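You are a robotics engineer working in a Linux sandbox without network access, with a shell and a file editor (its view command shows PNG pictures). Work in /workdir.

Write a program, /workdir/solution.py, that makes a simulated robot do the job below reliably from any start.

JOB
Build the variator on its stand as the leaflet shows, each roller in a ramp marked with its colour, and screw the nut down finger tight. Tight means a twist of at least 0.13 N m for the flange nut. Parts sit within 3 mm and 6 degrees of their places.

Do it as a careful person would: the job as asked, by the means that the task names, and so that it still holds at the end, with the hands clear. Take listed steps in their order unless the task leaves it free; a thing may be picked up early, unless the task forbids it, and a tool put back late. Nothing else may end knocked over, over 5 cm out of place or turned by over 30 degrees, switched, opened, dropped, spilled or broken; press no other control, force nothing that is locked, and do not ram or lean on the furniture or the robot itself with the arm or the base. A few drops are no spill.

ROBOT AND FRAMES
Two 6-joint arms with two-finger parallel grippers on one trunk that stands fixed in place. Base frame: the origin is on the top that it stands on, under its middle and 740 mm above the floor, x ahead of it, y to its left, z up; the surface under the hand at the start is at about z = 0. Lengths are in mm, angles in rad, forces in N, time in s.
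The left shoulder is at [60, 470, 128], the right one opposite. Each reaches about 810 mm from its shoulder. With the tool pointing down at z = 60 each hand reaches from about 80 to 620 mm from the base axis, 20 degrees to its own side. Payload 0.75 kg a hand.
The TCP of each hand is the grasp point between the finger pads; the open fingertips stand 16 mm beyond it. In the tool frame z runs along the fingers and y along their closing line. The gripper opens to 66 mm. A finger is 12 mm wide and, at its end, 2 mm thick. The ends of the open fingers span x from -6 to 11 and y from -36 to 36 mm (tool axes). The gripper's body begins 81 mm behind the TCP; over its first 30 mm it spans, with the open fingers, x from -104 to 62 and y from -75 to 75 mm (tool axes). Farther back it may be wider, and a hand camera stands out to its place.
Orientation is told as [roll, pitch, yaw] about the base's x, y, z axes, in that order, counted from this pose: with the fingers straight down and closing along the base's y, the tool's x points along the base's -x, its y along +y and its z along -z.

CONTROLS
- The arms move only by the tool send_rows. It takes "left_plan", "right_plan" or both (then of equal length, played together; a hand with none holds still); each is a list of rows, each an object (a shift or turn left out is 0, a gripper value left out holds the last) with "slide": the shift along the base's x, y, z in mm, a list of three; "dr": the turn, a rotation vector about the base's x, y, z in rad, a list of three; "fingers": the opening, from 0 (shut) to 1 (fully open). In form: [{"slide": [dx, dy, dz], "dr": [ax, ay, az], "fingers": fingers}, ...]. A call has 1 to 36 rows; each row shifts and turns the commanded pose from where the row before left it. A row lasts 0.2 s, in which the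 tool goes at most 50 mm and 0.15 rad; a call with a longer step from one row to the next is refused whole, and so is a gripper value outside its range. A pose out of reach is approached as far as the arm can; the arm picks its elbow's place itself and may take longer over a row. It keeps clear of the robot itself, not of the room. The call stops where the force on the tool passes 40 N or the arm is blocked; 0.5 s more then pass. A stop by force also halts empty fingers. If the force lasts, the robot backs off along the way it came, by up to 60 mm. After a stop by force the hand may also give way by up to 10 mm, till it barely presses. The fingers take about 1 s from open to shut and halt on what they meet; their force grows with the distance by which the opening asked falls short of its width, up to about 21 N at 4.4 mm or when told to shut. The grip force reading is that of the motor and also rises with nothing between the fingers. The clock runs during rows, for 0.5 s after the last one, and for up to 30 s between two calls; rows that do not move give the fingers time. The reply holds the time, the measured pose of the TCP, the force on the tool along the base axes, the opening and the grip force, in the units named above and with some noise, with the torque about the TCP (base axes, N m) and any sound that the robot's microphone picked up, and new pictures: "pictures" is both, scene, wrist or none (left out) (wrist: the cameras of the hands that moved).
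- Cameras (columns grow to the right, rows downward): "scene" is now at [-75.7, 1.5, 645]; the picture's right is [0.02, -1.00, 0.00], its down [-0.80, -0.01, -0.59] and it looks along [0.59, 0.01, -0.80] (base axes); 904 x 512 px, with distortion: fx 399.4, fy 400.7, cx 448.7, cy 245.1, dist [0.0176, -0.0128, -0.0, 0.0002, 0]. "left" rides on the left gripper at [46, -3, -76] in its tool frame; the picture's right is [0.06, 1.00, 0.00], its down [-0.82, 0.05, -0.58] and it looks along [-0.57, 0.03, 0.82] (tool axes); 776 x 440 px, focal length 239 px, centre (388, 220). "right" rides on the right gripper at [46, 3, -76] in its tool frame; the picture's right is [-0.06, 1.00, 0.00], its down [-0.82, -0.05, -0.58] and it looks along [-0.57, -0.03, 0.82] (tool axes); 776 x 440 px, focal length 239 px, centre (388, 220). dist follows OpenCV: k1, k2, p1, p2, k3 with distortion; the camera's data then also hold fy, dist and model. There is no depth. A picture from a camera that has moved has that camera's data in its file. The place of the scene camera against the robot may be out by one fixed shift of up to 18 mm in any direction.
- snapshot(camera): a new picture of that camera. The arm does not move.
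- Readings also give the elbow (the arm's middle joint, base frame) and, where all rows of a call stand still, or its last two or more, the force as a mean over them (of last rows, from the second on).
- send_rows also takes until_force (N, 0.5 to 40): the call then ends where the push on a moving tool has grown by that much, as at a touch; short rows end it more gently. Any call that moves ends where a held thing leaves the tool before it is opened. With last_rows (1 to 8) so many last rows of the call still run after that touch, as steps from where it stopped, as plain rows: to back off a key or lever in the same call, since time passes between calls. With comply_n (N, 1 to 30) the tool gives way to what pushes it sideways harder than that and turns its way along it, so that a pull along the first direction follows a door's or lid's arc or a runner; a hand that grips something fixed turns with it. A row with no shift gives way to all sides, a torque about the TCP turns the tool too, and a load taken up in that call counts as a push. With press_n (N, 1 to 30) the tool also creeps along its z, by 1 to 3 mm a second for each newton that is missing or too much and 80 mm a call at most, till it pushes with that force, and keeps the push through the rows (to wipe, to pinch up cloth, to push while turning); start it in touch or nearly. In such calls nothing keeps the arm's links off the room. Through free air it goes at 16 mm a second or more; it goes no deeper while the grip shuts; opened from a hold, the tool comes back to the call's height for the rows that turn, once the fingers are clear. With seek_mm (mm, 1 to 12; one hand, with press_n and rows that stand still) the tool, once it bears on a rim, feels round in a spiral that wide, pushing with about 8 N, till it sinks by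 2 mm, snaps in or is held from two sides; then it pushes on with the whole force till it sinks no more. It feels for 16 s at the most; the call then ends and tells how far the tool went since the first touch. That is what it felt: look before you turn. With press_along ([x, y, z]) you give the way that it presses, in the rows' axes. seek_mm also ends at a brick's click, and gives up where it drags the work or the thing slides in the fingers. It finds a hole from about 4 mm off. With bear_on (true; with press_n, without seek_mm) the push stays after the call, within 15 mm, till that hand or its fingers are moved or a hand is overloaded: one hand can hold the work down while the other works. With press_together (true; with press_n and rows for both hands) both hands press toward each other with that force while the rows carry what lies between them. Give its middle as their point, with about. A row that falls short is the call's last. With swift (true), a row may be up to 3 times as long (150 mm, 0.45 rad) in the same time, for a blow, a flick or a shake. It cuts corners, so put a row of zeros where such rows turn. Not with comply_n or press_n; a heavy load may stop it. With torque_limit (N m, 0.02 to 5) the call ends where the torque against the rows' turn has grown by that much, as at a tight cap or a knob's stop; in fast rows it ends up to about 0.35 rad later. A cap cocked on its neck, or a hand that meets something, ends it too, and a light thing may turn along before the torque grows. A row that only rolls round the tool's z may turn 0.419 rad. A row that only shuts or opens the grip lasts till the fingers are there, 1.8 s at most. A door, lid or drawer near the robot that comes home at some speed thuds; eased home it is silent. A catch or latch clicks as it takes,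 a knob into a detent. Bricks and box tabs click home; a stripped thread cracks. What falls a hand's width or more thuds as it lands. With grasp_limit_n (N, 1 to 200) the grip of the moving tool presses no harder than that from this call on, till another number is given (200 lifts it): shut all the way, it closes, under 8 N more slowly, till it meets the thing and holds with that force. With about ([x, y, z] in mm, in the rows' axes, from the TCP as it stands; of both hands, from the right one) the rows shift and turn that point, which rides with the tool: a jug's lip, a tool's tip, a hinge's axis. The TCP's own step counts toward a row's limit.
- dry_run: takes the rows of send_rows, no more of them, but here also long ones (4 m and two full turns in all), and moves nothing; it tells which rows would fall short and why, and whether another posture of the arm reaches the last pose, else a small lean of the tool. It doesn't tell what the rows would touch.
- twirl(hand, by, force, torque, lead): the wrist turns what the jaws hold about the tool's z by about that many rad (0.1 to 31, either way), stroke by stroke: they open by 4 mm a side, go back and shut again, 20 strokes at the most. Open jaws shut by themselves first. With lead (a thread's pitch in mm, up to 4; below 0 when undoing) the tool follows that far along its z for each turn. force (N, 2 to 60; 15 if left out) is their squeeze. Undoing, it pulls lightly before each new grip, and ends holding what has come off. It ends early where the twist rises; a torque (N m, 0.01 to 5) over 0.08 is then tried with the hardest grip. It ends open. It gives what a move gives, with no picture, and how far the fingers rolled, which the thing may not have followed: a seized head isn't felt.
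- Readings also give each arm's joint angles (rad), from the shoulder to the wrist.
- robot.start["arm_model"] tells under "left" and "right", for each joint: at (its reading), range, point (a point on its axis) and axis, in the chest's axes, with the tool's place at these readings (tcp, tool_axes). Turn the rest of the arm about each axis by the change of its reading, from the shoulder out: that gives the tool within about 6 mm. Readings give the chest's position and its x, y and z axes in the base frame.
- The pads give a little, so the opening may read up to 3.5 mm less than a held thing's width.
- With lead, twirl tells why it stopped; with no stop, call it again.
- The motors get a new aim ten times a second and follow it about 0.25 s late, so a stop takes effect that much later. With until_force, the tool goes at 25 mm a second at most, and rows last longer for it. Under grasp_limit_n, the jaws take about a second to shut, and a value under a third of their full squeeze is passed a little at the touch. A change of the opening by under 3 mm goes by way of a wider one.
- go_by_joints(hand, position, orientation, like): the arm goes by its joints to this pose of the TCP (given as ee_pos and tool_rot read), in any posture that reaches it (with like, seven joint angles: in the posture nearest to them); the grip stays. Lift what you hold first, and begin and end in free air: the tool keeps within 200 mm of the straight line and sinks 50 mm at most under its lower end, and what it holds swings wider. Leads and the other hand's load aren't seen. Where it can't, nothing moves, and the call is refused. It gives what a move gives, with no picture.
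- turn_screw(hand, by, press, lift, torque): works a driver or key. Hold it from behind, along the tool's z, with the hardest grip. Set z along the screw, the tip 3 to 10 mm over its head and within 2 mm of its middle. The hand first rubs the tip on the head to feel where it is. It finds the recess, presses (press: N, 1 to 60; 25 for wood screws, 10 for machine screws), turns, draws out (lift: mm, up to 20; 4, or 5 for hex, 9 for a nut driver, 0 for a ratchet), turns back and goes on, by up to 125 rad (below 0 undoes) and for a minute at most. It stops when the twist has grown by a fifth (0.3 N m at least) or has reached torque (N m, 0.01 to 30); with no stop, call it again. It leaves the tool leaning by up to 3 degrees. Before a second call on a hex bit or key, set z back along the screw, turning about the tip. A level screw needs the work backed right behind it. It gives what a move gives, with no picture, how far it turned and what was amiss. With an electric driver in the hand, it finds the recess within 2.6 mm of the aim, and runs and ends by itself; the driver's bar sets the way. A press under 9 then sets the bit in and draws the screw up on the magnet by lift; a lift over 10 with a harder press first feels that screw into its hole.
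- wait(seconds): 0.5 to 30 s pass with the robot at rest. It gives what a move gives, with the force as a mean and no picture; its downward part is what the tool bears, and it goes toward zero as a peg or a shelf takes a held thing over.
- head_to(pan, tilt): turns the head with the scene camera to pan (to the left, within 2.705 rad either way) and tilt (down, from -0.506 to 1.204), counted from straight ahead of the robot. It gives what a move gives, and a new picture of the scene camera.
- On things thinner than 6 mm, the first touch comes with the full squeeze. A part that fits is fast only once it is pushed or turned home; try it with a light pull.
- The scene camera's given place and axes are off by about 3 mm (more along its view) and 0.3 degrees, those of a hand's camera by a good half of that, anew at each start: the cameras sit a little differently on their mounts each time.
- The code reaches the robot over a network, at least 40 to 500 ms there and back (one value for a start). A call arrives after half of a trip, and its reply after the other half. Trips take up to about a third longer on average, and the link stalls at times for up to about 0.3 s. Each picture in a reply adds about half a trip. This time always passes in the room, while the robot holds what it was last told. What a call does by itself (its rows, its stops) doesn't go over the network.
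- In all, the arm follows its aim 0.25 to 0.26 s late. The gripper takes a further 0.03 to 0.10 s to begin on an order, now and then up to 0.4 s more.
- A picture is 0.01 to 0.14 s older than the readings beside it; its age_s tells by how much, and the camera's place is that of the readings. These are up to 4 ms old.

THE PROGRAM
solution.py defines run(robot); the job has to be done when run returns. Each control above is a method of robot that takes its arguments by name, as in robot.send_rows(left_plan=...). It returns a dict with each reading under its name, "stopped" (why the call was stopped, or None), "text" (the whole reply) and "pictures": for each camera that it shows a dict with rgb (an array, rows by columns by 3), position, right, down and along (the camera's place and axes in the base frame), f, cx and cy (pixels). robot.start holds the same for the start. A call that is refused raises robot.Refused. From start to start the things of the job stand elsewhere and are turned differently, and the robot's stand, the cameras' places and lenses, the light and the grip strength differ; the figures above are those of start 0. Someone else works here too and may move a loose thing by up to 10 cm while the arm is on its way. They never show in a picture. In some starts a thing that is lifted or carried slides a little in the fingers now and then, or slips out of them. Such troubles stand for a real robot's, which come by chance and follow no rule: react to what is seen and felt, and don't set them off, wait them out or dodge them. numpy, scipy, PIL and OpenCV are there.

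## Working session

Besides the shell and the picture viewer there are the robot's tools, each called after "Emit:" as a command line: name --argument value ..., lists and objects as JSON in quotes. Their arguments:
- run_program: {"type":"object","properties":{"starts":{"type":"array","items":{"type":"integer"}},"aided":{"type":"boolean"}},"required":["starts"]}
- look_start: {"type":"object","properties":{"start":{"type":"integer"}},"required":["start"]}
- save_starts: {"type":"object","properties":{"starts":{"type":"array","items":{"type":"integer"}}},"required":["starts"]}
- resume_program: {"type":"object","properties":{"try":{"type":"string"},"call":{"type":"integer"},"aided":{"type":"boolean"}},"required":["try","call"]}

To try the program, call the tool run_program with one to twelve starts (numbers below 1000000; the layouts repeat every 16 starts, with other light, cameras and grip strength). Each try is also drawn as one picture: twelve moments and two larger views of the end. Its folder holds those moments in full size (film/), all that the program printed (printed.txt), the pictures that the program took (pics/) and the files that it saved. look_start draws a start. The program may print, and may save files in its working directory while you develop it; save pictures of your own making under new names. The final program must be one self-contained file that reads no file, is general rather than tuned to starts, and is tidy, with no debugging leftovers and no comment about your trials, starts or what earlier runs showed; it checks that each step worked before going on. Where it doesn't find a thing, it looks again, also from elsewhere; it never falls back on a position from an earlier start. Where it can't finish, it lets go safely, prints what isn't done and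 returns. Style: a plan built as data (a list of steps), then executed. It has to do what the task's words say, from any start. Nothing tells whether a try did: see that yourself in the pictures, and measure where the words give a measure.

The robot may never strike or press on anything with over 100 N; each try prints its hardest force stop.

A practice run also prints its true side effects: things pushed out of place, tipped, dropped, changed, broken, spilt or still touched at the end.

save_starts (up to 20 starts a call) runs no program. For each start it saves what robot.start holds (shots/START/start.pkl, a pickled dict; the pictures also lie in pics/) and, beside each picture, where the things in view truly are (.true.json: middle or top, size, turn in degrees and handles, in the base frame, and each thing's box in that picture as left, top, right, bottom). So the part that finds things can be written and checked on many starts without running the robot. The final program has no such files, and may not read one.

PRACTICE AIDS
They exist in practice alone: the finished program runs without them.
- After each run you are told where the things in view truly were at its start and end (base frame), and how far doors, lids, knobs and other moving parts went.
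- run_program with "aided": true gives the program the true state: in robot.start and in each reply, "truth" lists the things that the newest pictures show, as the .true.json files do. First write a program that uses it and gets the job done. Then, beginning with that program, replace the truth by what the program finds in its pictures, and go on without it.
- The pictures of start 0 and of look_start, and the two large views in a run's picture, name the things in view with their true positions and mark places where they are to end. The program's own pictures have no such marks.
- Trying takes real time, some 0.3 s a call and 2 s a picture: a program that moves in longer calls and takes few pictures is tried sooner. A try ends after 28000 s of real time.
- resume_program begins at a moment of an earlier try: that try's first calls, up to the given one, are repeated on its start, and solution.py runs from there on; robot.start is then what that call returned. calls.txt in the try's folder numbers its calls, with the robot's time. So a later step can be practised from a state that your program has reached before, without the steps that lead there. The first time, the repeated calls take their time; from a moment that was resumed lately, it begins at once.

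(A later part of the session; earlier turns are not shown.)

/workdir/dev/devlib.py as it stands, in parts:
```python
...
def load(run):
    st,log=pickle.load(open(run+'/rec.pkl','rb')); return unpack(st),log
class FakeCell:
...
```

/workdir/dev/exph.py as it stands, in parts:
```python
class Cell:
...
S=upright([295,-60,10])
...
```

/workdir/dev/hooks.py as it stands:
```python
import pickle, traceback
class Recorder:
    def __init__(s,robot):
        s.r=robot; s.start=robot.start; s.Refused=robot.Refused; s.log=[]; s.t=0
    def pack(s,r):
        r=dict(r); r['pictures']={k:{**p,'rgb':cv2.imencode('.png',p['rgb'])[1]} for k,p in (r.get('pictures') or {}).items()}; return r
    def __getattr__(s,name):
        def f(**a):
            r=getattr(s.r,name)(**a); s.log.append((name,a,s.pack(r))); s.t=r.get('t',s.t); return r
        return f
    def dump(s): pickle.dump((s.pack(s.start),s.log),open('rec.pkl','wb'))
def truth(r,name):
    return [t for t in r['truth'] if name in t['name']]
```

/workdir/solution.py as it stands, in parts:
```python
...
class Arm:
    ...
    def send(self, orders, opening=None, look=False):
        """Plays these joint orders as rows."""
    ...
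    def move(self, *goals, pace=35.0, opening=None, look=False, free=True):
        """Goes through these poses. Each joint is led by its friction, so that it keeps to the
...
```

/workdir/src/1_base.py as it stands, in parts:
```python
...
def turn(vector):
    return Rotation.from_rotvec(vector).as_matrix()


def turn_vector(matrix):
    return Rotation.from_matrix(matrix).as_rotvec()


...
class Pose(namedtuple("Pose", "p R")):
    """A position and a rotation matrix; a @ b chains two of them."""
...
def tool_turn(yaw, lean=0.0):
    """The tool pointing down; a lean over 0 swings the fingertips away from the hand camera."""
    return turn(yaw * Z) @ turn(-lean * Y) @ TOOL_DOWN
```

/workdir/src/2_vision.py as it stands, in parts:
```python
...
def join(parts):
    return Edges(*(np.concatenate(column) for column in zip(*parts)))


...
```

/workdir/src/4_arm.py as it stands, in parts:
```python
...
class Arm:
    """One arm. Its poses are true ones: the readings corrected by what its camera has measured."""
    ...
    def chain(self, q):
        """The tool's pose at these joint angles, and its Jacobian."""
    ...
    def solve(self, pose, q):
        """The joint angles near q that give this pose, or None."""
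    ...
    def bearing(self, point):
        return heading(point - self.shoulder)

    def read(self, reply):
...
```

```bash
cd /workdir; cat > dev/an8.py <<'EOF'
import sys; sys.path.insert(0,'dev')
from devlib import *
np.set_printoptions(precision=1,floatmode='fixed',sign=' ')
st,log=load(sys.argv[1]); A=Arm(FakeCell(st),'right'); cmd=A.chain(A.q)[0]; qc=A.q.copy()
D=[];T=[]
for n,(name,a,r) in enumerate(log):
    if 'right_plan' not in a: continue
    Q=[]
    for row in a['right_plan']:
        cmd=Pose(cmd.p+row.get('slide',0),turn(row.get('dr',[0,0,0]))@cmd.R); qc=A.solve(cmd,qc); Q.append(qc)
    q0=A.q.copy(); A.read({**r,'pictures':None})
    tool,J=A.chain(A.q); F=np.array(r['right_wrist_force']); M=np.array(r['right_wrist_torque'])
    w=tool.p-200*tool.axis
    tau=[np.r_[J[:3,j]+np.cross(J[3:,j],w-tool.p)]@F/1000 if j<3 else J[3:,j]@M for j in range(6)]
    D.append(Q[-1]-A.q); T.append(tau)
    if 64<n<93: print(n,'push',' '.join('%6.1f'%x for x in (Q[-1]-q0)[[1,2,4]]*1e3),'| moved',' '.join('%6.1f'%x for x in(A.q-q0)[[1,2,4]]*1e3),'| lag',' '.join('%5.1f'%x for x in (Q[-1]-A.q)[[1,2,4]]*1e3),'| tau',' '.join('%5.2f'%tau[j] for j in(1,2,4)))
D=np.array(D)[5:];T=np.array(T)[5:]
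for j in range(6):
    c=np.polyfit(D[:,j],T[:,j],1); print(j,'Kp %.0f zero %.1f res(mrad) %.1f std %.1f'%(c[0],-c[1]/c[0]*1e3,np.std(np.polyval(c,D[:,j])-T[:,j])/abs(c[0])*1e3,D[:,j].std()*1e3))
EOF
python3 dev/an8.py runs/008_start14
```

```text
65 push   32.4  -58.8   29.1 | moved   28.4  -46.0   24.6 | lag   4.0 -12.8   4.5 | tau -1.62  1.85 -0.27
66 push  -43.5    9.8   -6.1 | moved   -4.3    6.8   -9.5 | lag -39.2   3.0   3.4 | tau  3.27 -1.23  0.22
67 push  -38.7    2.5    4.2 | moved   -4.3    5.8   -1.5 | lag -34.4  -3.4   5.7 | tau  3.09 -1.25  0.14
68 push  -49.9   12.3    9.5 | moved  -15.9   17.2   -2.3 | lag -33.9  -4.8  11.8 | tau  2.70 -1.52  0.06
69 push   20.2  -33.5   17.0 | moved   13.7  -13.8   10.0 | lag   6.6 -19.6   7.0 | tau -1.48  1.96 -0.25
70 push  -43.1   -3.1    7.1 | moved   -6.2   -0.6    3.6 | lag -36.9  -2.5   3.5 | tau  3.46 -0.19 -0.27
71 push   28.6  -39.9    2.0 | moved   25.2  -27.7    1.4 | lag   3.4 -12.2   0.5 | tau -1.03  2.22 -0.18
72 push  -54.5   17.8   -1.8 | moved  -17.2   12.1   -0.3 | lag -37.2   5.7  -1.5 | tau  3.39 -1.13 -0.17
73 push  -41.1   24.4  -15.1 | moved   -7.4   26.9  -15.0 | lag -33.6  -2.5  -0.1 | tau  2.86 -1.50  0.22
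74 push   23.6  -34.5    4.1 | moved    7.6   -5.0   -6.0 | lag  16.0 -29.5  10.1 | tau -1.70  1.74 -0.14
75 push   10.6  -30.2   17.5 | moved    2.7  -11.0    8.9 | lag   7.9 -19.3   8.5 | tau -1.62  1.65 -0.26
76 push   16.1  -35.4   16.9 | moved    2.6   -9.2    5.9 | lag  13.5 -26.2  11.0 | tau -0.92  2.18 -0.09
77 push  -48.0   24.4  -10.3 | moved  -12.8   24.3   -9.8 | lag -35.2   0.2  -0.5 | tau  2.80 -1.34  0.24
78 push   17.4  -47.6   27.5 | moved    2.5  -18.3   13.3 | lag  14.9 -29.3  14.2 | tau -1.92  1.70 -0.25
79 push  -40.9   31.0  -22.8 | moved   -6.2   30.3  -21.5 | lag -34.6   0.7  -1.2 | tau  2.56 -1.57  0.25
80 push  -46.8   16.3   -4.8 | moved  -11.0   11.6   -4.2 | lag -35.8   4.8  -0.6 | tau  2.77 -1.49  0.12
81 push   34.4  -69.1   37.3 | moved   20.6  -42.3   27.0 | lag  13.7 -26.8  10.4 | tau -1.01  2.21 -0.22
82 push   21.9  -35.6   -0.7 | moved   13.0  -16.4   -3.9 | lag   8.9 -19.2   3.2 | tau -1.80  1.55  0.17
83 push   13.0  -10.2   14.6 | moved    0.3    1.1   -0.4 | lag  12.7 -11.3  15.0 | tau -1.58 -1.24 -0.16
84 push  -51.8   28.3   -3.2 | moved  -21.0   35.0   -3.7 | lag -30.8  -6.7   0.6 | tau  2.61 -1.49  0.22
85 push   17.0  -38.9   17.3 | moved    4.3  -15.2    6.1 | lag  12.7 -23.7  11.2 | tau -1.96  1.59 -0.27
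86 push   14.2    0.4   -3.9 | moved    4.0    9.5  -11.7 | lag  10.3  -9.1   7.8 | tau -1.85 -1.92  0.28
87 push   23.1  -48.4   22.2 | moved   11.7  -23.3   11.4 | lag  11.5 -25.1  10.8 | tau -1.48  2.02 -0.23
88 push  -54.3   25.2   -8.3 | moved  -23.0   28.5   -9.1 | lag -31.2  -3.3   0.7 | tau  2.92 -1.37  0.19
89 push   27.6  -42.5   14.7 | moved   13.9  -14.2   -2.0 | lag  13.7 -28.3  16.7 | tau -1.36  2.02 -0.20
90 push  -44.6   15.7   -1.6 | moved   -4.9    6.7    2.1 | lag -39.8   9.0  -3.7 | tau  2.86 -1.41  0.25
91 push   30.4  -52.7   22.0 | moved   15.5  -17.9    0.9 | lag  15.0 -34.8  21.1 | tau -1.11  2.32 -0.24
92 push  -60.3   29.5   -2.2 | moved  -23.1   28.3   -0.4 | lag -37.2   1.2  -1.8 | tau  2.78 -1.41  0.27
0 Kp -34 zero -2.0 res(mrad) 7.9 std 2.2
1 Kp -91 zero -2.6 res(mrad) 4.3 std 11.5
2 Kp -71 zero -13.6 res(mrad) 14.1 std 8.2
3 Kp -8 zero 5.4 res(mrad) 7.2 std 1.8
4 Kp -1 zero 16.6 res(mrad) 156.2 std 4.7
5 Kp 0 zero -3.7 res(mrad) 98.2 std 3.1
```

```bash
cd /workdir; cat >> dev/an8.py <<'EOF'
print()
A=Arm(FakeCell(st),'right'); cmd=A.chain(A.q)[0]; qc=A.q.copy()
Kp=np.array([150,105,170,40,45,10.])
for n,(name,a,r) in enumerate(log):
    c0=cmd
    for row in a['right_plan']:
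        cmd=Pose(cmd.p+row.get('slide',0),turn(row.get('dr',[0,0,0]))@cmd.R)
    A.read({**r,'pictures':None})
    tool,J=A.chain(A.q); F=np.array(r['right_wrist_force']); M=np.array(r['right_wrist_torque'])
    w=tool.p-200*tool.axis
    tau=np.array([np.r_[J[:3,j]+np.cross(J[3:,j],w-tool.p)]@F/1000 if j<3 else J[3:,j]@M for j in range(6)])
    real=A.chain(A.q-tau/Kp)[0]; B=turn(-A.bearing(tool.p)*Z)
    if 64<n<93: print(n,'cmd',B@(cmd.p-[295,-60,145]),B@turn_vector(cmd.R@tool_turn(.5).T)*1e3,'real-assumed',B@(real.p-cmd.p),B@turn_vector(real.R@cmd.R.T)*1e3)
EOF
python3 dev/an8.py runs/008_start14 | tail -28
```

```text
65 cmd [ 3.9 -3.0  0.6] [ 5.7  1.0 -1.7] real-assumed [-0.6  1.4 -6.0] [-3.6 14.8 -8.3]
66 cmd [-0.4 -6.2 16.3] [  2.0 -34.5   2.7] real-assumed [ 0.9  1.9 -5.1] [-3.9  4.1 -4.9]
67 cmd [-0.4  1.8 16.2] [  5.5 -33.7   4.3] real-assumed [-0.5 -1.1 -5.5] [-4.5  6.8 -9.5]
68 cmd [-5.2 -2.1 18.7] [  5.9 -29.8   4.2] real-assumed [-0.3  0.2 -8.0] [ -2.5   9.0 -10.0]
69 cmd [ 1.8 -3.8  1.8] [ 2.7  1.0  5.8] real-assumed [-1.5 -0.4 -5.9] [-0.6 14.1 -0.4]
70 cmd [-3.4  2.2 20.3] [  1.8 -32.1   5.0] real-assumed [-1.1 -1.0 -3.0] [ -5.5  10.0 -11.3]
71 cmd [ 7.2  3.8  0.5] [ 5.8 -5.6  8.3] real-assumed [-0.4 -0.8 -2.8] [-3.9  8.9 -5.8]
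72 cmd [-0.7 -1.5 19.0] [  5.9 -35.8   3.5] real-assumed [-1.1  0.1 -2.7] [-2.9 11.2 -2.7]
73 cmd [-2.3  0.7 15.2] [  2.9 -34.5   5.2] real-assumed [-1.4 -0.3 -6.5] [ 0.2 12.9 -4.3]
74 cmd [ 5.6 -6.3 -2.3] [ 2.3 -5.1  2.4] real-assumed [-3.1  1.6 -5.8] [-6.0 12.4  3.8]
75 cmd [ 4.2  3.9  0.5] [ 5.8 -3.9  3.0] real-assumed [-1.6 -0.4 -6.4] [-1.7 14.4 -2.3]
76 cmd [ 6.4 -3.1  1.4] [ 2.3 -3.5  0.6] real-assumed [-1.4  3.6 -1.8] [-5.4 -0.3 -3.6]
77 cmd [-2.4 -2.0 15.3] [  5.4 -35.6   1.7] real-assumed [-0.5  1.9 -6.4] [-3.5 11.5 -1.4]
78 cmd [ 4.2  5.0  4.8] [ 4.1 -2.7  2.7] real-assumed [-2.7 -0.9 -7.3] [-8.9 13.9 -5.0]
79 cmd [-3.6 -0.6 13.1] [  5.4 -35.2   3.5] real-assumed [-0.9  2.0 -7.4] [-3.0 14.7 -4.7]
80 cmd [-6.8 -3.3 14.0] [  4.0 -35.2   5.0] real-assumed [-0.2 -0.9 -5.6] [-1.7 11.2 -8.8]
81 cmd [ 4.3 -1.2  3.1] [ 4.1 -1.0  7.9] real-assumed [-2.2 -0.7 -2.2] [-3.0  4.3 -1.4]
82 cmd [ 8.7  3.8  1.8] [  2.6 -12.6   5.4] real-assumed [-0.8  1.4 -7.0] [-1.7 11.4 -3.5]
83 cmd [ 4.4  3.0 -2.9] [  2.1  11.9   2.9] real-assumed [-2.1 -0.0 -6.6] [-2.8  9.4  1.7]
84 cmd [-2.5  1.8 15.8] [  5.3 -31.2   6.1] real-assumed [-2.3 -0.3 -7.5] [-3.2 16.1 -6.9]
85 cmd [ 2.7 -3.6  2.8] [ 3.9  1.2  4.9] real-assumed [-2.2  0.2 -7.1] [-7.5 15.1 -4.7]
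86 cmd [ 0.1 -3.4 -5.0] [  5.5  11.7   4.3] real-assumed [-2.1 -0.2 -9.5] [-5.1 13.9 -1.7]
87 cmd [ 6.6  5.2  0.5] [ 5.8 -0.3  3.4] real-assumed [-1.9 -0.1 -5.2] [-2.0 10.3 -2.9]
88 cmd [-2.7 -1.7 16.6] [  1.9 -34.9   2.9] real-assumed [-1.5 -0.7 -5.0] [-2.4  9.8  1.9]
89 cmd [ 4.9  1.6  0.5] [ 1.3 -1.3  1.9] real-assumed [-1.4 -1.2 -4.5] [-5.5  3.3  8.6]
90 cmd [-2.9 -1.3 14.9] [  5.1 -33.9  -4.7] real-assumed [ 0.9  0.2 -5.6] [-3.4 10.0 -4.9]
91 cmd [ 7.8 -4.2  0.1] [ 5.6  0.1  1.2] real-assumed [-1.8 -0.3 -4.2] [-1.4  1.2 -7.9]
92 cmd [-4.1  2.8 16.5] [  1.9 -34.0   4.6] real-assumed [-0.5 -1.0 -7.1] [-7.1 13.5  0.8]
```

```bash
cd /workdir; cat > dev/exp2.py <<'EOF'
def run0(robot):
    np.set_printoptions(precision=1,suppress=True,linewidth=200,floatmode='fixed',sign=' ')
    c=Cell(robot); R=c.arms['right']
    g0=Pose(S.p+[0,0,135],tool_turn(0.5)); R.move(g0,free=False)
    def step(dq,still,tag):
        o=R.order+dq; q0=R.q.copy(); R.send([o]*(1+still))
        print(tag,'moved',' '.join('%5.1f'%x for x in (R.q-q0)*1e3),'| lag',' '.join('%5.1f'%x for x in (o-R.q)*1e3))
    for j,sz,n in((2,8e-3,6),(1,12e-3,5),(4,5e-3,5)):
        for sg in(1,-1):
            for k in range(n): step(np.eye(6)[j]*sz*sg,1,'j%d %+d'%(j,sg))
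    for k in range(4): step(np.zeros(6),1,'zero')
    for k in range(6): step(np.eye(6)[1]*0.03*(-1)**k,1,'flip1')
EOF
cat src/*.py dev/hooks.py dev/exph.py dev/exp2.py > solution.py
```

```text
(no output)
```

Emit:
run_program --starts '[14]' --aided true

```text
start 14: the program ran to its end; ended at 44 s after 43 calls; force stops 0; side effects: none; picture: runs/009_start14/film.png
truly, at the start (base frame, mm): steel sleeve middle [437.0, 166.0, 29.0], turned 142.0 degrees; variator pulley middle [426.0, -151.0, 24.0], turned 179.0 degrees; red roller middle [301.0, -195.0, 19.0], turned 0.0 degrees; green roller middle [246.0, -195.0, 19.0], turned 0.0 degrees; red roller middle [246.0, -257.0, 19.0], turned 0.0 degrees; green roller middle [301.0, -257.0, 19.0], turned 0.0 degrees; red roller middle [301.0, -319.0, 19.0], turned 0.0 degrees; green roller middle [246.0, -319.0, 19.0], turned 0.0 degrees; ramp plate middle [158.0, -37.0, 11.0], turned 154.0 degrees; flange nut middle [433.0, 19.0, 16.0], turned -43.0 degrees; brown shorts middle [366.0, 566.0, 38.0], its own corners (two of the hem, then the upper outer ends) [[376.0, 612.0, 5.0], [246.0, 603.0, 5.0], [248.0, 498.0, 10.0], [396.0, 473.0, 6.0]], the middle of its top edge [290.0, 546.0, 5.0], 18% lying open; small yellow tub middle [345.0, 560.0, 43.0], turned -90.0 degrees; variator stand middle [295.0, -60.0, 49.0], turned -90.0 degrees; variator parts board middle [340.0, -60.0, 7.0], turned -90.0 degrees
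truly, at the end (base frame, mm): steel sleeve middle [437.0, 166.0, 29.0], turned 142.0 degrees; variator pulley middle [426.0, -151.0, 24.0], turned 179.0 degrees; red roller middle [301.0, -195.0, 19.0], turned 0.0 degrees; green roller middle [246.0, -195.0, 19.0], turned 0.0 degrees; red roller middle [246.0, -257.0, 19.0], turned 0.0 degrees; green roller middle [301.0, -257.0, 19.0], turned 0.0 degrees; red roller middle [301.0, -319.0, 19.0], turned 0.0 degrees; green roller middle [246.0, -319.0, 19.0], turned 0.0 degrees; ramp plate middle [158.0, -37.0, 11.0], turned 154.0 degrees; flange nut middle [433.0, 19.0, 16.0], turned -43.0 degrees; variator stand middle [295.0, -60.0, 49.0], turned -90.0 degrees; variator parts board middle [340.0, -60.0, 7.0], turned -90.0 degrees; brown shorts middle [366.0, 566.0, 38.0], its own corners (two of the hem, then the upper outer ends) [[376.0, 612.0, 5.0], [246.0, 603.0, 5.0], [248.0, 498.0, 10.0], [396.0, 473.0, 6.0]], the middle of its top edge [290.0, 546.0, 5.0], 18% lying open; small yellow tub middle [345.0, 560.0, 43.0], turned -90.0 degrees; variator leaflet middle [616.0, -61.0, 133.0], turned -91.0 degrees
```

```bash
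cd /workdir; cat $(ls -d runs/* | tail -1)/out.txt
```

```text
j2 +1 moved  -1.1  -0.5   2.9   1.2  -4.2  -1.2 | lag   1.6  -3.3 -11.7   0.3   9.9   3.6
j2 +1 moved   1.3  -0.9   2.5  -0.1   2.0   2.2 | lag   0.4  -2.4  -6.2   0.4   7.9   1.4
j2 +1 moved  -0.6   0.2   7.9   1.6   0.3  -0.9 | lag   1.0  -2.6  -6.1  -1.2   7.6   2.3
j2 +1 moved  -0.1   0.8   9.4  -0.1  -0.7  -0.2 | lag   1.1  -3.4  -7.4  -1.1   8.4   2.6
j2 +1 moved   0.6  -0.7  15.7  -1.6  -2.3   0.6 | lag   0.5  -2.7 -15.1   0.5  10.6   1.9
j2 +1 moved   0.6  -0.3   8.1  -0.4  -2.8   0.5 | lag  -0.1  -2.4 -15.2   0.9  13.5   1.4
j2 -1 moved   2.0   0.7  -0.3  -0.8   3.7   4.0 | lag  -2.1  -3.1 -22.9   1.7   9.7  -2.6
j2 -1 moved  -0.6  -0.8  -4.3  -0.2  -0.7  -2.5 | lag  -1.5  -2.2 -26.6   1.9  10.4  -0.2
j2 -1 moved   0.4   0.7  -8.4  -0.0   1.9   0.5 | lag  -1.9  -2.9 -26.2   1.9   8.6  -0.7
j2 -1 moved  -0.0  -2.4  -0.2   0.9  -7.4   0.0 | lag  -1.9  -0.5 -34.0   1.0  15.9  -0.7
j2 -1 moved  -0.4   2.1 -14.7  -0.1   6.7  -0.3 | lag  -1.5  -2.7 -27.4   1.1   9.2  -0.4
j2 -1 moved   0.5  -1.3  -2.5   0.4  -7.0   0.6 | lag  -2.0  -1.4 -32.9   0.7  16.3  -1.0
j1 +1 moved   0.4   1.3  -4.4  -2.4   1.1   0.7 | lag  -2.4   9.4 -28.5   3.1  15.2  -1.7
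j1 +1 moved  -0.6   6.3  -3.2   0.6   3.6  -0.8 | lag  -1.8  15.1 -25.3   2.5  11.6  -1.0
j1 +1 moved  -0.4   7.1   1.2   0.6  -1.7  -0.6 | lag  -1.3  20.0 -26.6   1.9  13.3  -0.4
j1 +1 moved   0.5  12.2   0.2  -0.4  -1.6   0.4 | lag  -1.8  19.7 -26.8   2.3  14.8  -0.8
j1 +1 moved   0.1  15.3  -2.1  -0.1  -0.2   1.8 | lag  -1.9  16.4 -24.7   2.4  15.1  -2.6
j1 -1 moved  -0.6  -0.7   1.5   2.1  -1.0  -2.9 | lag  -1.3   5.2 -26.2   0.3  16.1   0.3
j1 -1 moved   0.3   0.6  -1.5  -0.6   3.7   0.4 | lag  -1.6  -7.4 -24.7   1.0  12.4  -0.1
j1 -1 moved  -1.4  -0.2  -0.7   1.6  -0.1  -1.6 | lag  -0.2 -19.1 -24.1  -0.7  12.5   1.6
j1 -1 moved  -0.2  -0.7  -0.2  -1.7   1.9   0.1 | lag  -0.0 -30.4 -23.9   1.1  10.6   1.5
j1 -1 moved  -0.1 -11.3  -2.7   0.8   1.9   0.1 | lag   0.1 -31.1 -21.2   0.3   8.8   1.4
j4 +1 moved   0.3  -4.3   1.8  -0.4  -1.9   0.5 | lag  -0.3 -26.8 -23.0   0.7  15.7   1.0
j4 +1 moved   0.3  -0.8   0.6   0.0   0.2   0.3 | lag  -0.5 -26.0 -23.6   0.7  20.5   0.7
j4 +1 moved  -0.3   0.3  -1.3   0.4  11.2  -0.6 | lag  -0.2 -26.3 -22.3   0.3  14.3   1.3
j4 +1 moved   0.5  -1.9   2.0  -1.0  -1.8   0.7 | lag  -0.7 -24.4 -24.3   1.3  21.1   0.6
j4 +1 moved   0.2   0.5  -1.5  -0.4  11.8   0.0 | lag  -1.0 -25.0 -22.8   1.7  14.3   0.6
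j4 -1 moved  -0.7  -1.4  -0.4   1.9   3.0  -0.9 | lag  -0.3 -23.6 -22.4  -0.2   6.3   1.5
j4 -1 moved   1.9  -0.7  -0.1  -3.0  -4.3   2.4 | lag  -2.2 -22.9 -22.4   2.9   5.7  -0.9
j4 -1 moved  -0.4  -0.2  -0.8   1.8  -9.5  -0.4 | lag  -1.8 -22.7 -21.6   1.1  10.2  -0.5
j4 -1 moved   0.7   0.4  -1.3   2.6  -0.6   0.4 | lag  -2.4 -23.1 -20.3  -1.5   5.9  -0.9
j4 -1 moved  -0.1  -0.6  -0.3  -2.5  -7.0   0.3 | lag  -2.3 -22.5 -20.0   1.0   7.9  -1.2
zero moved   0.1  -0.3  -0.6  -0.5  -0.0   0.2 | lag  -2.5 -22.2 -19.5   1.5   7.9  -1.4
zero moved  -0.3  -0.4   0.2   1.7  -0.9  -0.5 | lag  -2.2 -21.8 -19.7  -0.2   8.8  -0.9
zero moved   0.1   0.2  -1.0   0.0   0.8   0.1 | lag  -2.3 -22.0 -18.7  -0.2   8.0  -1.0
zero moved   0.7  -0.5  -0.2  -1.9  -0.5   1.0 | lag  -3.0 -21.5 -18.5   1.7   8.4  -2.0
flip1 moved  -0.2   0.5  -1.2  -2.0  -6.3   0.1 | lag  -2.8   8.1 -17.3   3.7  14.7  -2.1
flip1 moved  -0.3  -1.5   2.2   3.7   5.3  -0.9 | lag  -2.4 -20.4 -19.5   0.0   9.4  -1.2
flip1 moved  -0.3   0.2  -0.3  -1.4  -0.2  -0.1 | lag  -2.2   9.4 -19.3   1.4   9.7  -1.2
flip1 moved   0.1   0.2  -1.0   0.0   0.8   0.1 | lag  -2.3 -20.8 -18.3   1.4   8.9  -1.3
flip1 moved   0.3  -0.2   0.3   1.4   0.2   0.1 | lag  -2.6   9.4 -18.5  -0.0   8.6  -1.3
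flip1 moved   0.1   0.2  -1.0   0.0   0.8   0.1 | lag  -2.7 -20.8 -17.5  -0.0   7.8  -1.4
```

```bash
cd /workdir; cat > dev/exp2.py <<'EOF'
def run0(robot):
    np.set_printoptions(precision=1,suppress=True,linewidth=200,floatmode='fixed',sign=' ')
    c=Cell(robot); R=c.arms['right']
    g0=Pose(S.p+[0,0,135],tool_turn(0.5)); R.move(g0,free=False)
    E=np.eye(6)
    def series(j,sz,n,dither=0,rows=1):
        out=[];oth=[]; q0=R.q.copy()
        for k in range(n):
            o=R.order+E[j]*sz
            R.send([o+E[5]*dither*(-1)**i for i in range(rows)]+[o]); out.append((R.q-q0)[j]*1e3); oth.append((R.q-q0)[4 if j==2 else 2]*1e3)
        print('j',j,sz*1e3,'dither',dither,rows,np.array(out))
        if j in(2,4): print('      other',np.array(oth))
    series(5,2e-3,16); series(0,0.8e-3,18)
    for d,rows in((0,1),(0.012,3),(0.03,3)):
        series(4,3e-3,10,d,rows); series(4,-3e-3,10,d,rows)
        series(2,4e-3,12,d,rows); series(2,-4e-3,12,d,rows)
EOF
cat src/*.py dev/hooks.py dev/exph.py dev/exp2.py > solution.py
```

```text
(no output)
```

Emit:
run_program --starts '[14]' --aided true

```text
start 14: the program ran to its end; ended at 201 s after 167 calls; force stops 0; side effects: none; picture: runs/010_start14/film.png
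truly, at the start (base frame, mm): steel sleeve middle [437.0, 166.0, 29.0], turned 142.0 degrees; variator pulley middle [426.0, -151.0, 24.0], turned 179.0 degrees; red roller middle [301.0, -195.0, 19.0], turned 0.0 degrees; green roller middle [246.0, -195.0, 19.0], turned 0.0 degrees; red roller middle [246.0, -257.0, 19.0], turned 0.0 degrees; green roller middle [301.0, -257.0, 19.0], turned 0.0 degrees; red roller middle [301.0, -319.0, 19.0], turned 0.0 degrees; green roller middle [246.0, -319.0, 19.0], turned 0.0 degrees; ramp plate middle [158.0, -37.0, 11.0], turned 154.0 degrees; flange nut middle [433.0, 19.0, 16.0], turned -43.0 degrees; brown shorts middle [366.0, 566.0, 38.0], its own corners (two of the hem, then the upper outer ends) [[376.0, 612.0, 5.0], [246.0, 603.0, 5.0], [248.0, 498.0, 10.0], [396.0, 473.0, 6.0]], the middle of its top edge [290.0, 546.0, 5.0], 18% lying open; small yellow tub middle [345.0, 560.0, 43.0], turned -90.0 degrees; variator stand middle [295.0, -60.0, 49.0], turned -90.0 degrees; variator parts board middle [340.0, -60.0, 7.0], turned -90.0 degrees
truly, at the end (base frame, mm): steel sleeve middle [437.0, 166.0, 29.0], turned 142.0 degrees; variator pulley middle [426.0, -151.0, 24.0], turned 179.0 degrees; red roller middle [301.0, -195.0, 19.0], turned 0.0 degrees; green roller middle [246.0, -195.0, 19.0], turned 0.0 degrees; red roller middle [246.0, -257.0, 19.0], turned 0.0 degrees; green roller middle [301.0, -257.0, 19.0], turned 0.0 degrees; red roller middle [301.0, -319.0, 19.0], turned 0.0 degrees; green roller middle [246.0, -319.0, 19.0], turned 0.0 degrees; ramp plate middle [158.0, -37.0, 11.0], turned 154.0 degrees; flange nut middle [433.0, 19.0, 16.0], turned -43.0 degrees; variator stand middle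 [295.0, -60.0, 49.0], turned -90.0 degrees; variator parts board middle [340.0, -60.0, 7.0], turned -90.0 degrees; brown shorts middle [366.0, 566.0, 38.0], its own corners (two of the hem, then the upper outer ends) [[376.0, 612.0, 5.0], [246.0, 603.0, 5.0], [248.0, 498.0, 10.0], [396.0, 473.0, 6.0]], the middle of its top edge [290.0, 546.0, 5.0], 18% lying open; small yellow tub middle [345.0, 560.0, 43.0], turned -90.0 degrees; variator leaflet middle [616.0, -61.0, 133.0], turned -91.0 degrees
```

```bash
cd /workdir; cat $(ls -d runs/* | tail -1)/out.txt
```

```text
j 5 2.0 dither 0 1 [  0.2   8.1   8.4   7.5  10.8  18.5  18.2  19.2  19.0  19.9  20.1  26.2  26.2  26.1  26.8  35.9]
j 0 0.8 dither 0 1 [  0.2   0.3   0.3   0.4   2.2   2.7   3.7   3.0   5.1   5.2   5.4   6.7   8.1   8.9  10.4  11.0  11.1  11.3]
j 4 3.0 dither 0 1 [  7.2   7.5  11.6   9.7  19.9  25.5  26.3  26.4  33.3  33.3]
      other [ 0.4  0.1 -1.4 -0.3 -1.7 -2.7 -3.7 -3.9 -5.5 -5.5]
j 4 -3.0 dither 0 1 [  0.0  -2.8  -2.6  -1.7  -2.7 -13.8 -14.2 -14.2 -13.6 -29.2]
      other [ 0.0  0.8  0.3 -1.0 -1.3 -2.1 -1.6 -1.6 -2.6  0.6]
j 2 4.0 dither 0 1 [-0.3  8.0 14.4 13.5 14.9 14.5 18.1 21.7 23.4 38.6 39.8 43.4]
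      other [ 0.6 -4.3 -6.9 -5.2 -0.2  1.2  1.3  1.8  1.1 -0.8 -0.5 -1.9]
j 2 -4.0 dither 0 1 [  0.7  -1.1  -2.1  -4.4 -11.6 -13.0 -15.6 -17.8 -23.7 -29.2 -29.5 -34.1]
      other [-0.5  4.3  4.9  0.2  5.0  6.8  5.5  5.1  4.1  6.7  4.4 -0.1]
j 4 3.0 dither 0.012 3 [  1.5  11.2  13.9  14.4  19.9  17.5  25.1  23.3  27.6  35.8]
      other [-1.3 -3.0 -5.7 -6.5 -5.2 -5.2 -5.8 -4.7 -4.8 -7.4]
j 4 -3.0 dither 0.012 3 [ -2.1  -2.7  -8.4 -11.3 -17.3 -21.8 -22.8 -23.6 -25.2 -24.7]
      other [ 1.0 -3.4 -4.3 -4.3 -1.6 -2.4 -1.9 -2.2 -1.8 -1.7]
j 2 4.0 dither 0.012 3 [  2.3   7.4   8.8  13.1  13.0  21.0  22.2  25.1  28.1  33.4  39.8  42.3]
      other [ -8.3 -12.1 -11.1  -6.2  -6.1 -10.0  -9.4  -7.2  -3.8  -7.6  -4.8  -7.1]
j 2 -4.0 dither 0.012 3 [  2.8   3.8  -0.5  -2.8 -14.3 -15.9 -17.0 -27.1 -27.0 -28.7 -33.1 -38.8]
      other [-5.6 -6.2 -4.9 -3.4  4.1  1.5 -1.4  5.1  3.9  3.7  1.6  1.1]
j 4 3.0 dither 0.03 3 [  2.7   6.1  10.6  10.6  13.6  19.8  18.9  23.4  26.8  23.9]
      other [-2.5 -3.6 -4.3 -3.5 -3.2 -5.3 -5.1 -2.4 -2.7 -1.5]
j 4 -3.0 dither 0.03 3 [  0.7   0.2   1.2  -0.2 -13.4 -12.2 -13.5 -17.5 -22.7 -20.5]
      other [-1.1 -1.1 -2.7 -2.4 -1.5 -2.3 -3.0 -1.4  0.6 -3.6]
j 2 4.0 dither 0.03 3 [  1.8   1.6   5.5  16.2  17.4  21.6  23.8  31.1  37.0  37.9  42.6  46.2]
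      other [-4.3 -3.2 -3.6 -5.8 -3.4 -4.5 -5.3 -6.7 -7.6 -7.1 -4.7 -5.3]
j 2 -4.0 dither 0.03 3 [  0.7  -0.3  -7.6  -7.2  -9.3 -12.9 -16.7 -17.4 -20.3 -25.3 -37.6 -40.3]
      other [-0.7 -0.1  4.7  0.6  1.4  0.1  0.7 -0.8 -1.7 -0.9  1.6  1.9]
```

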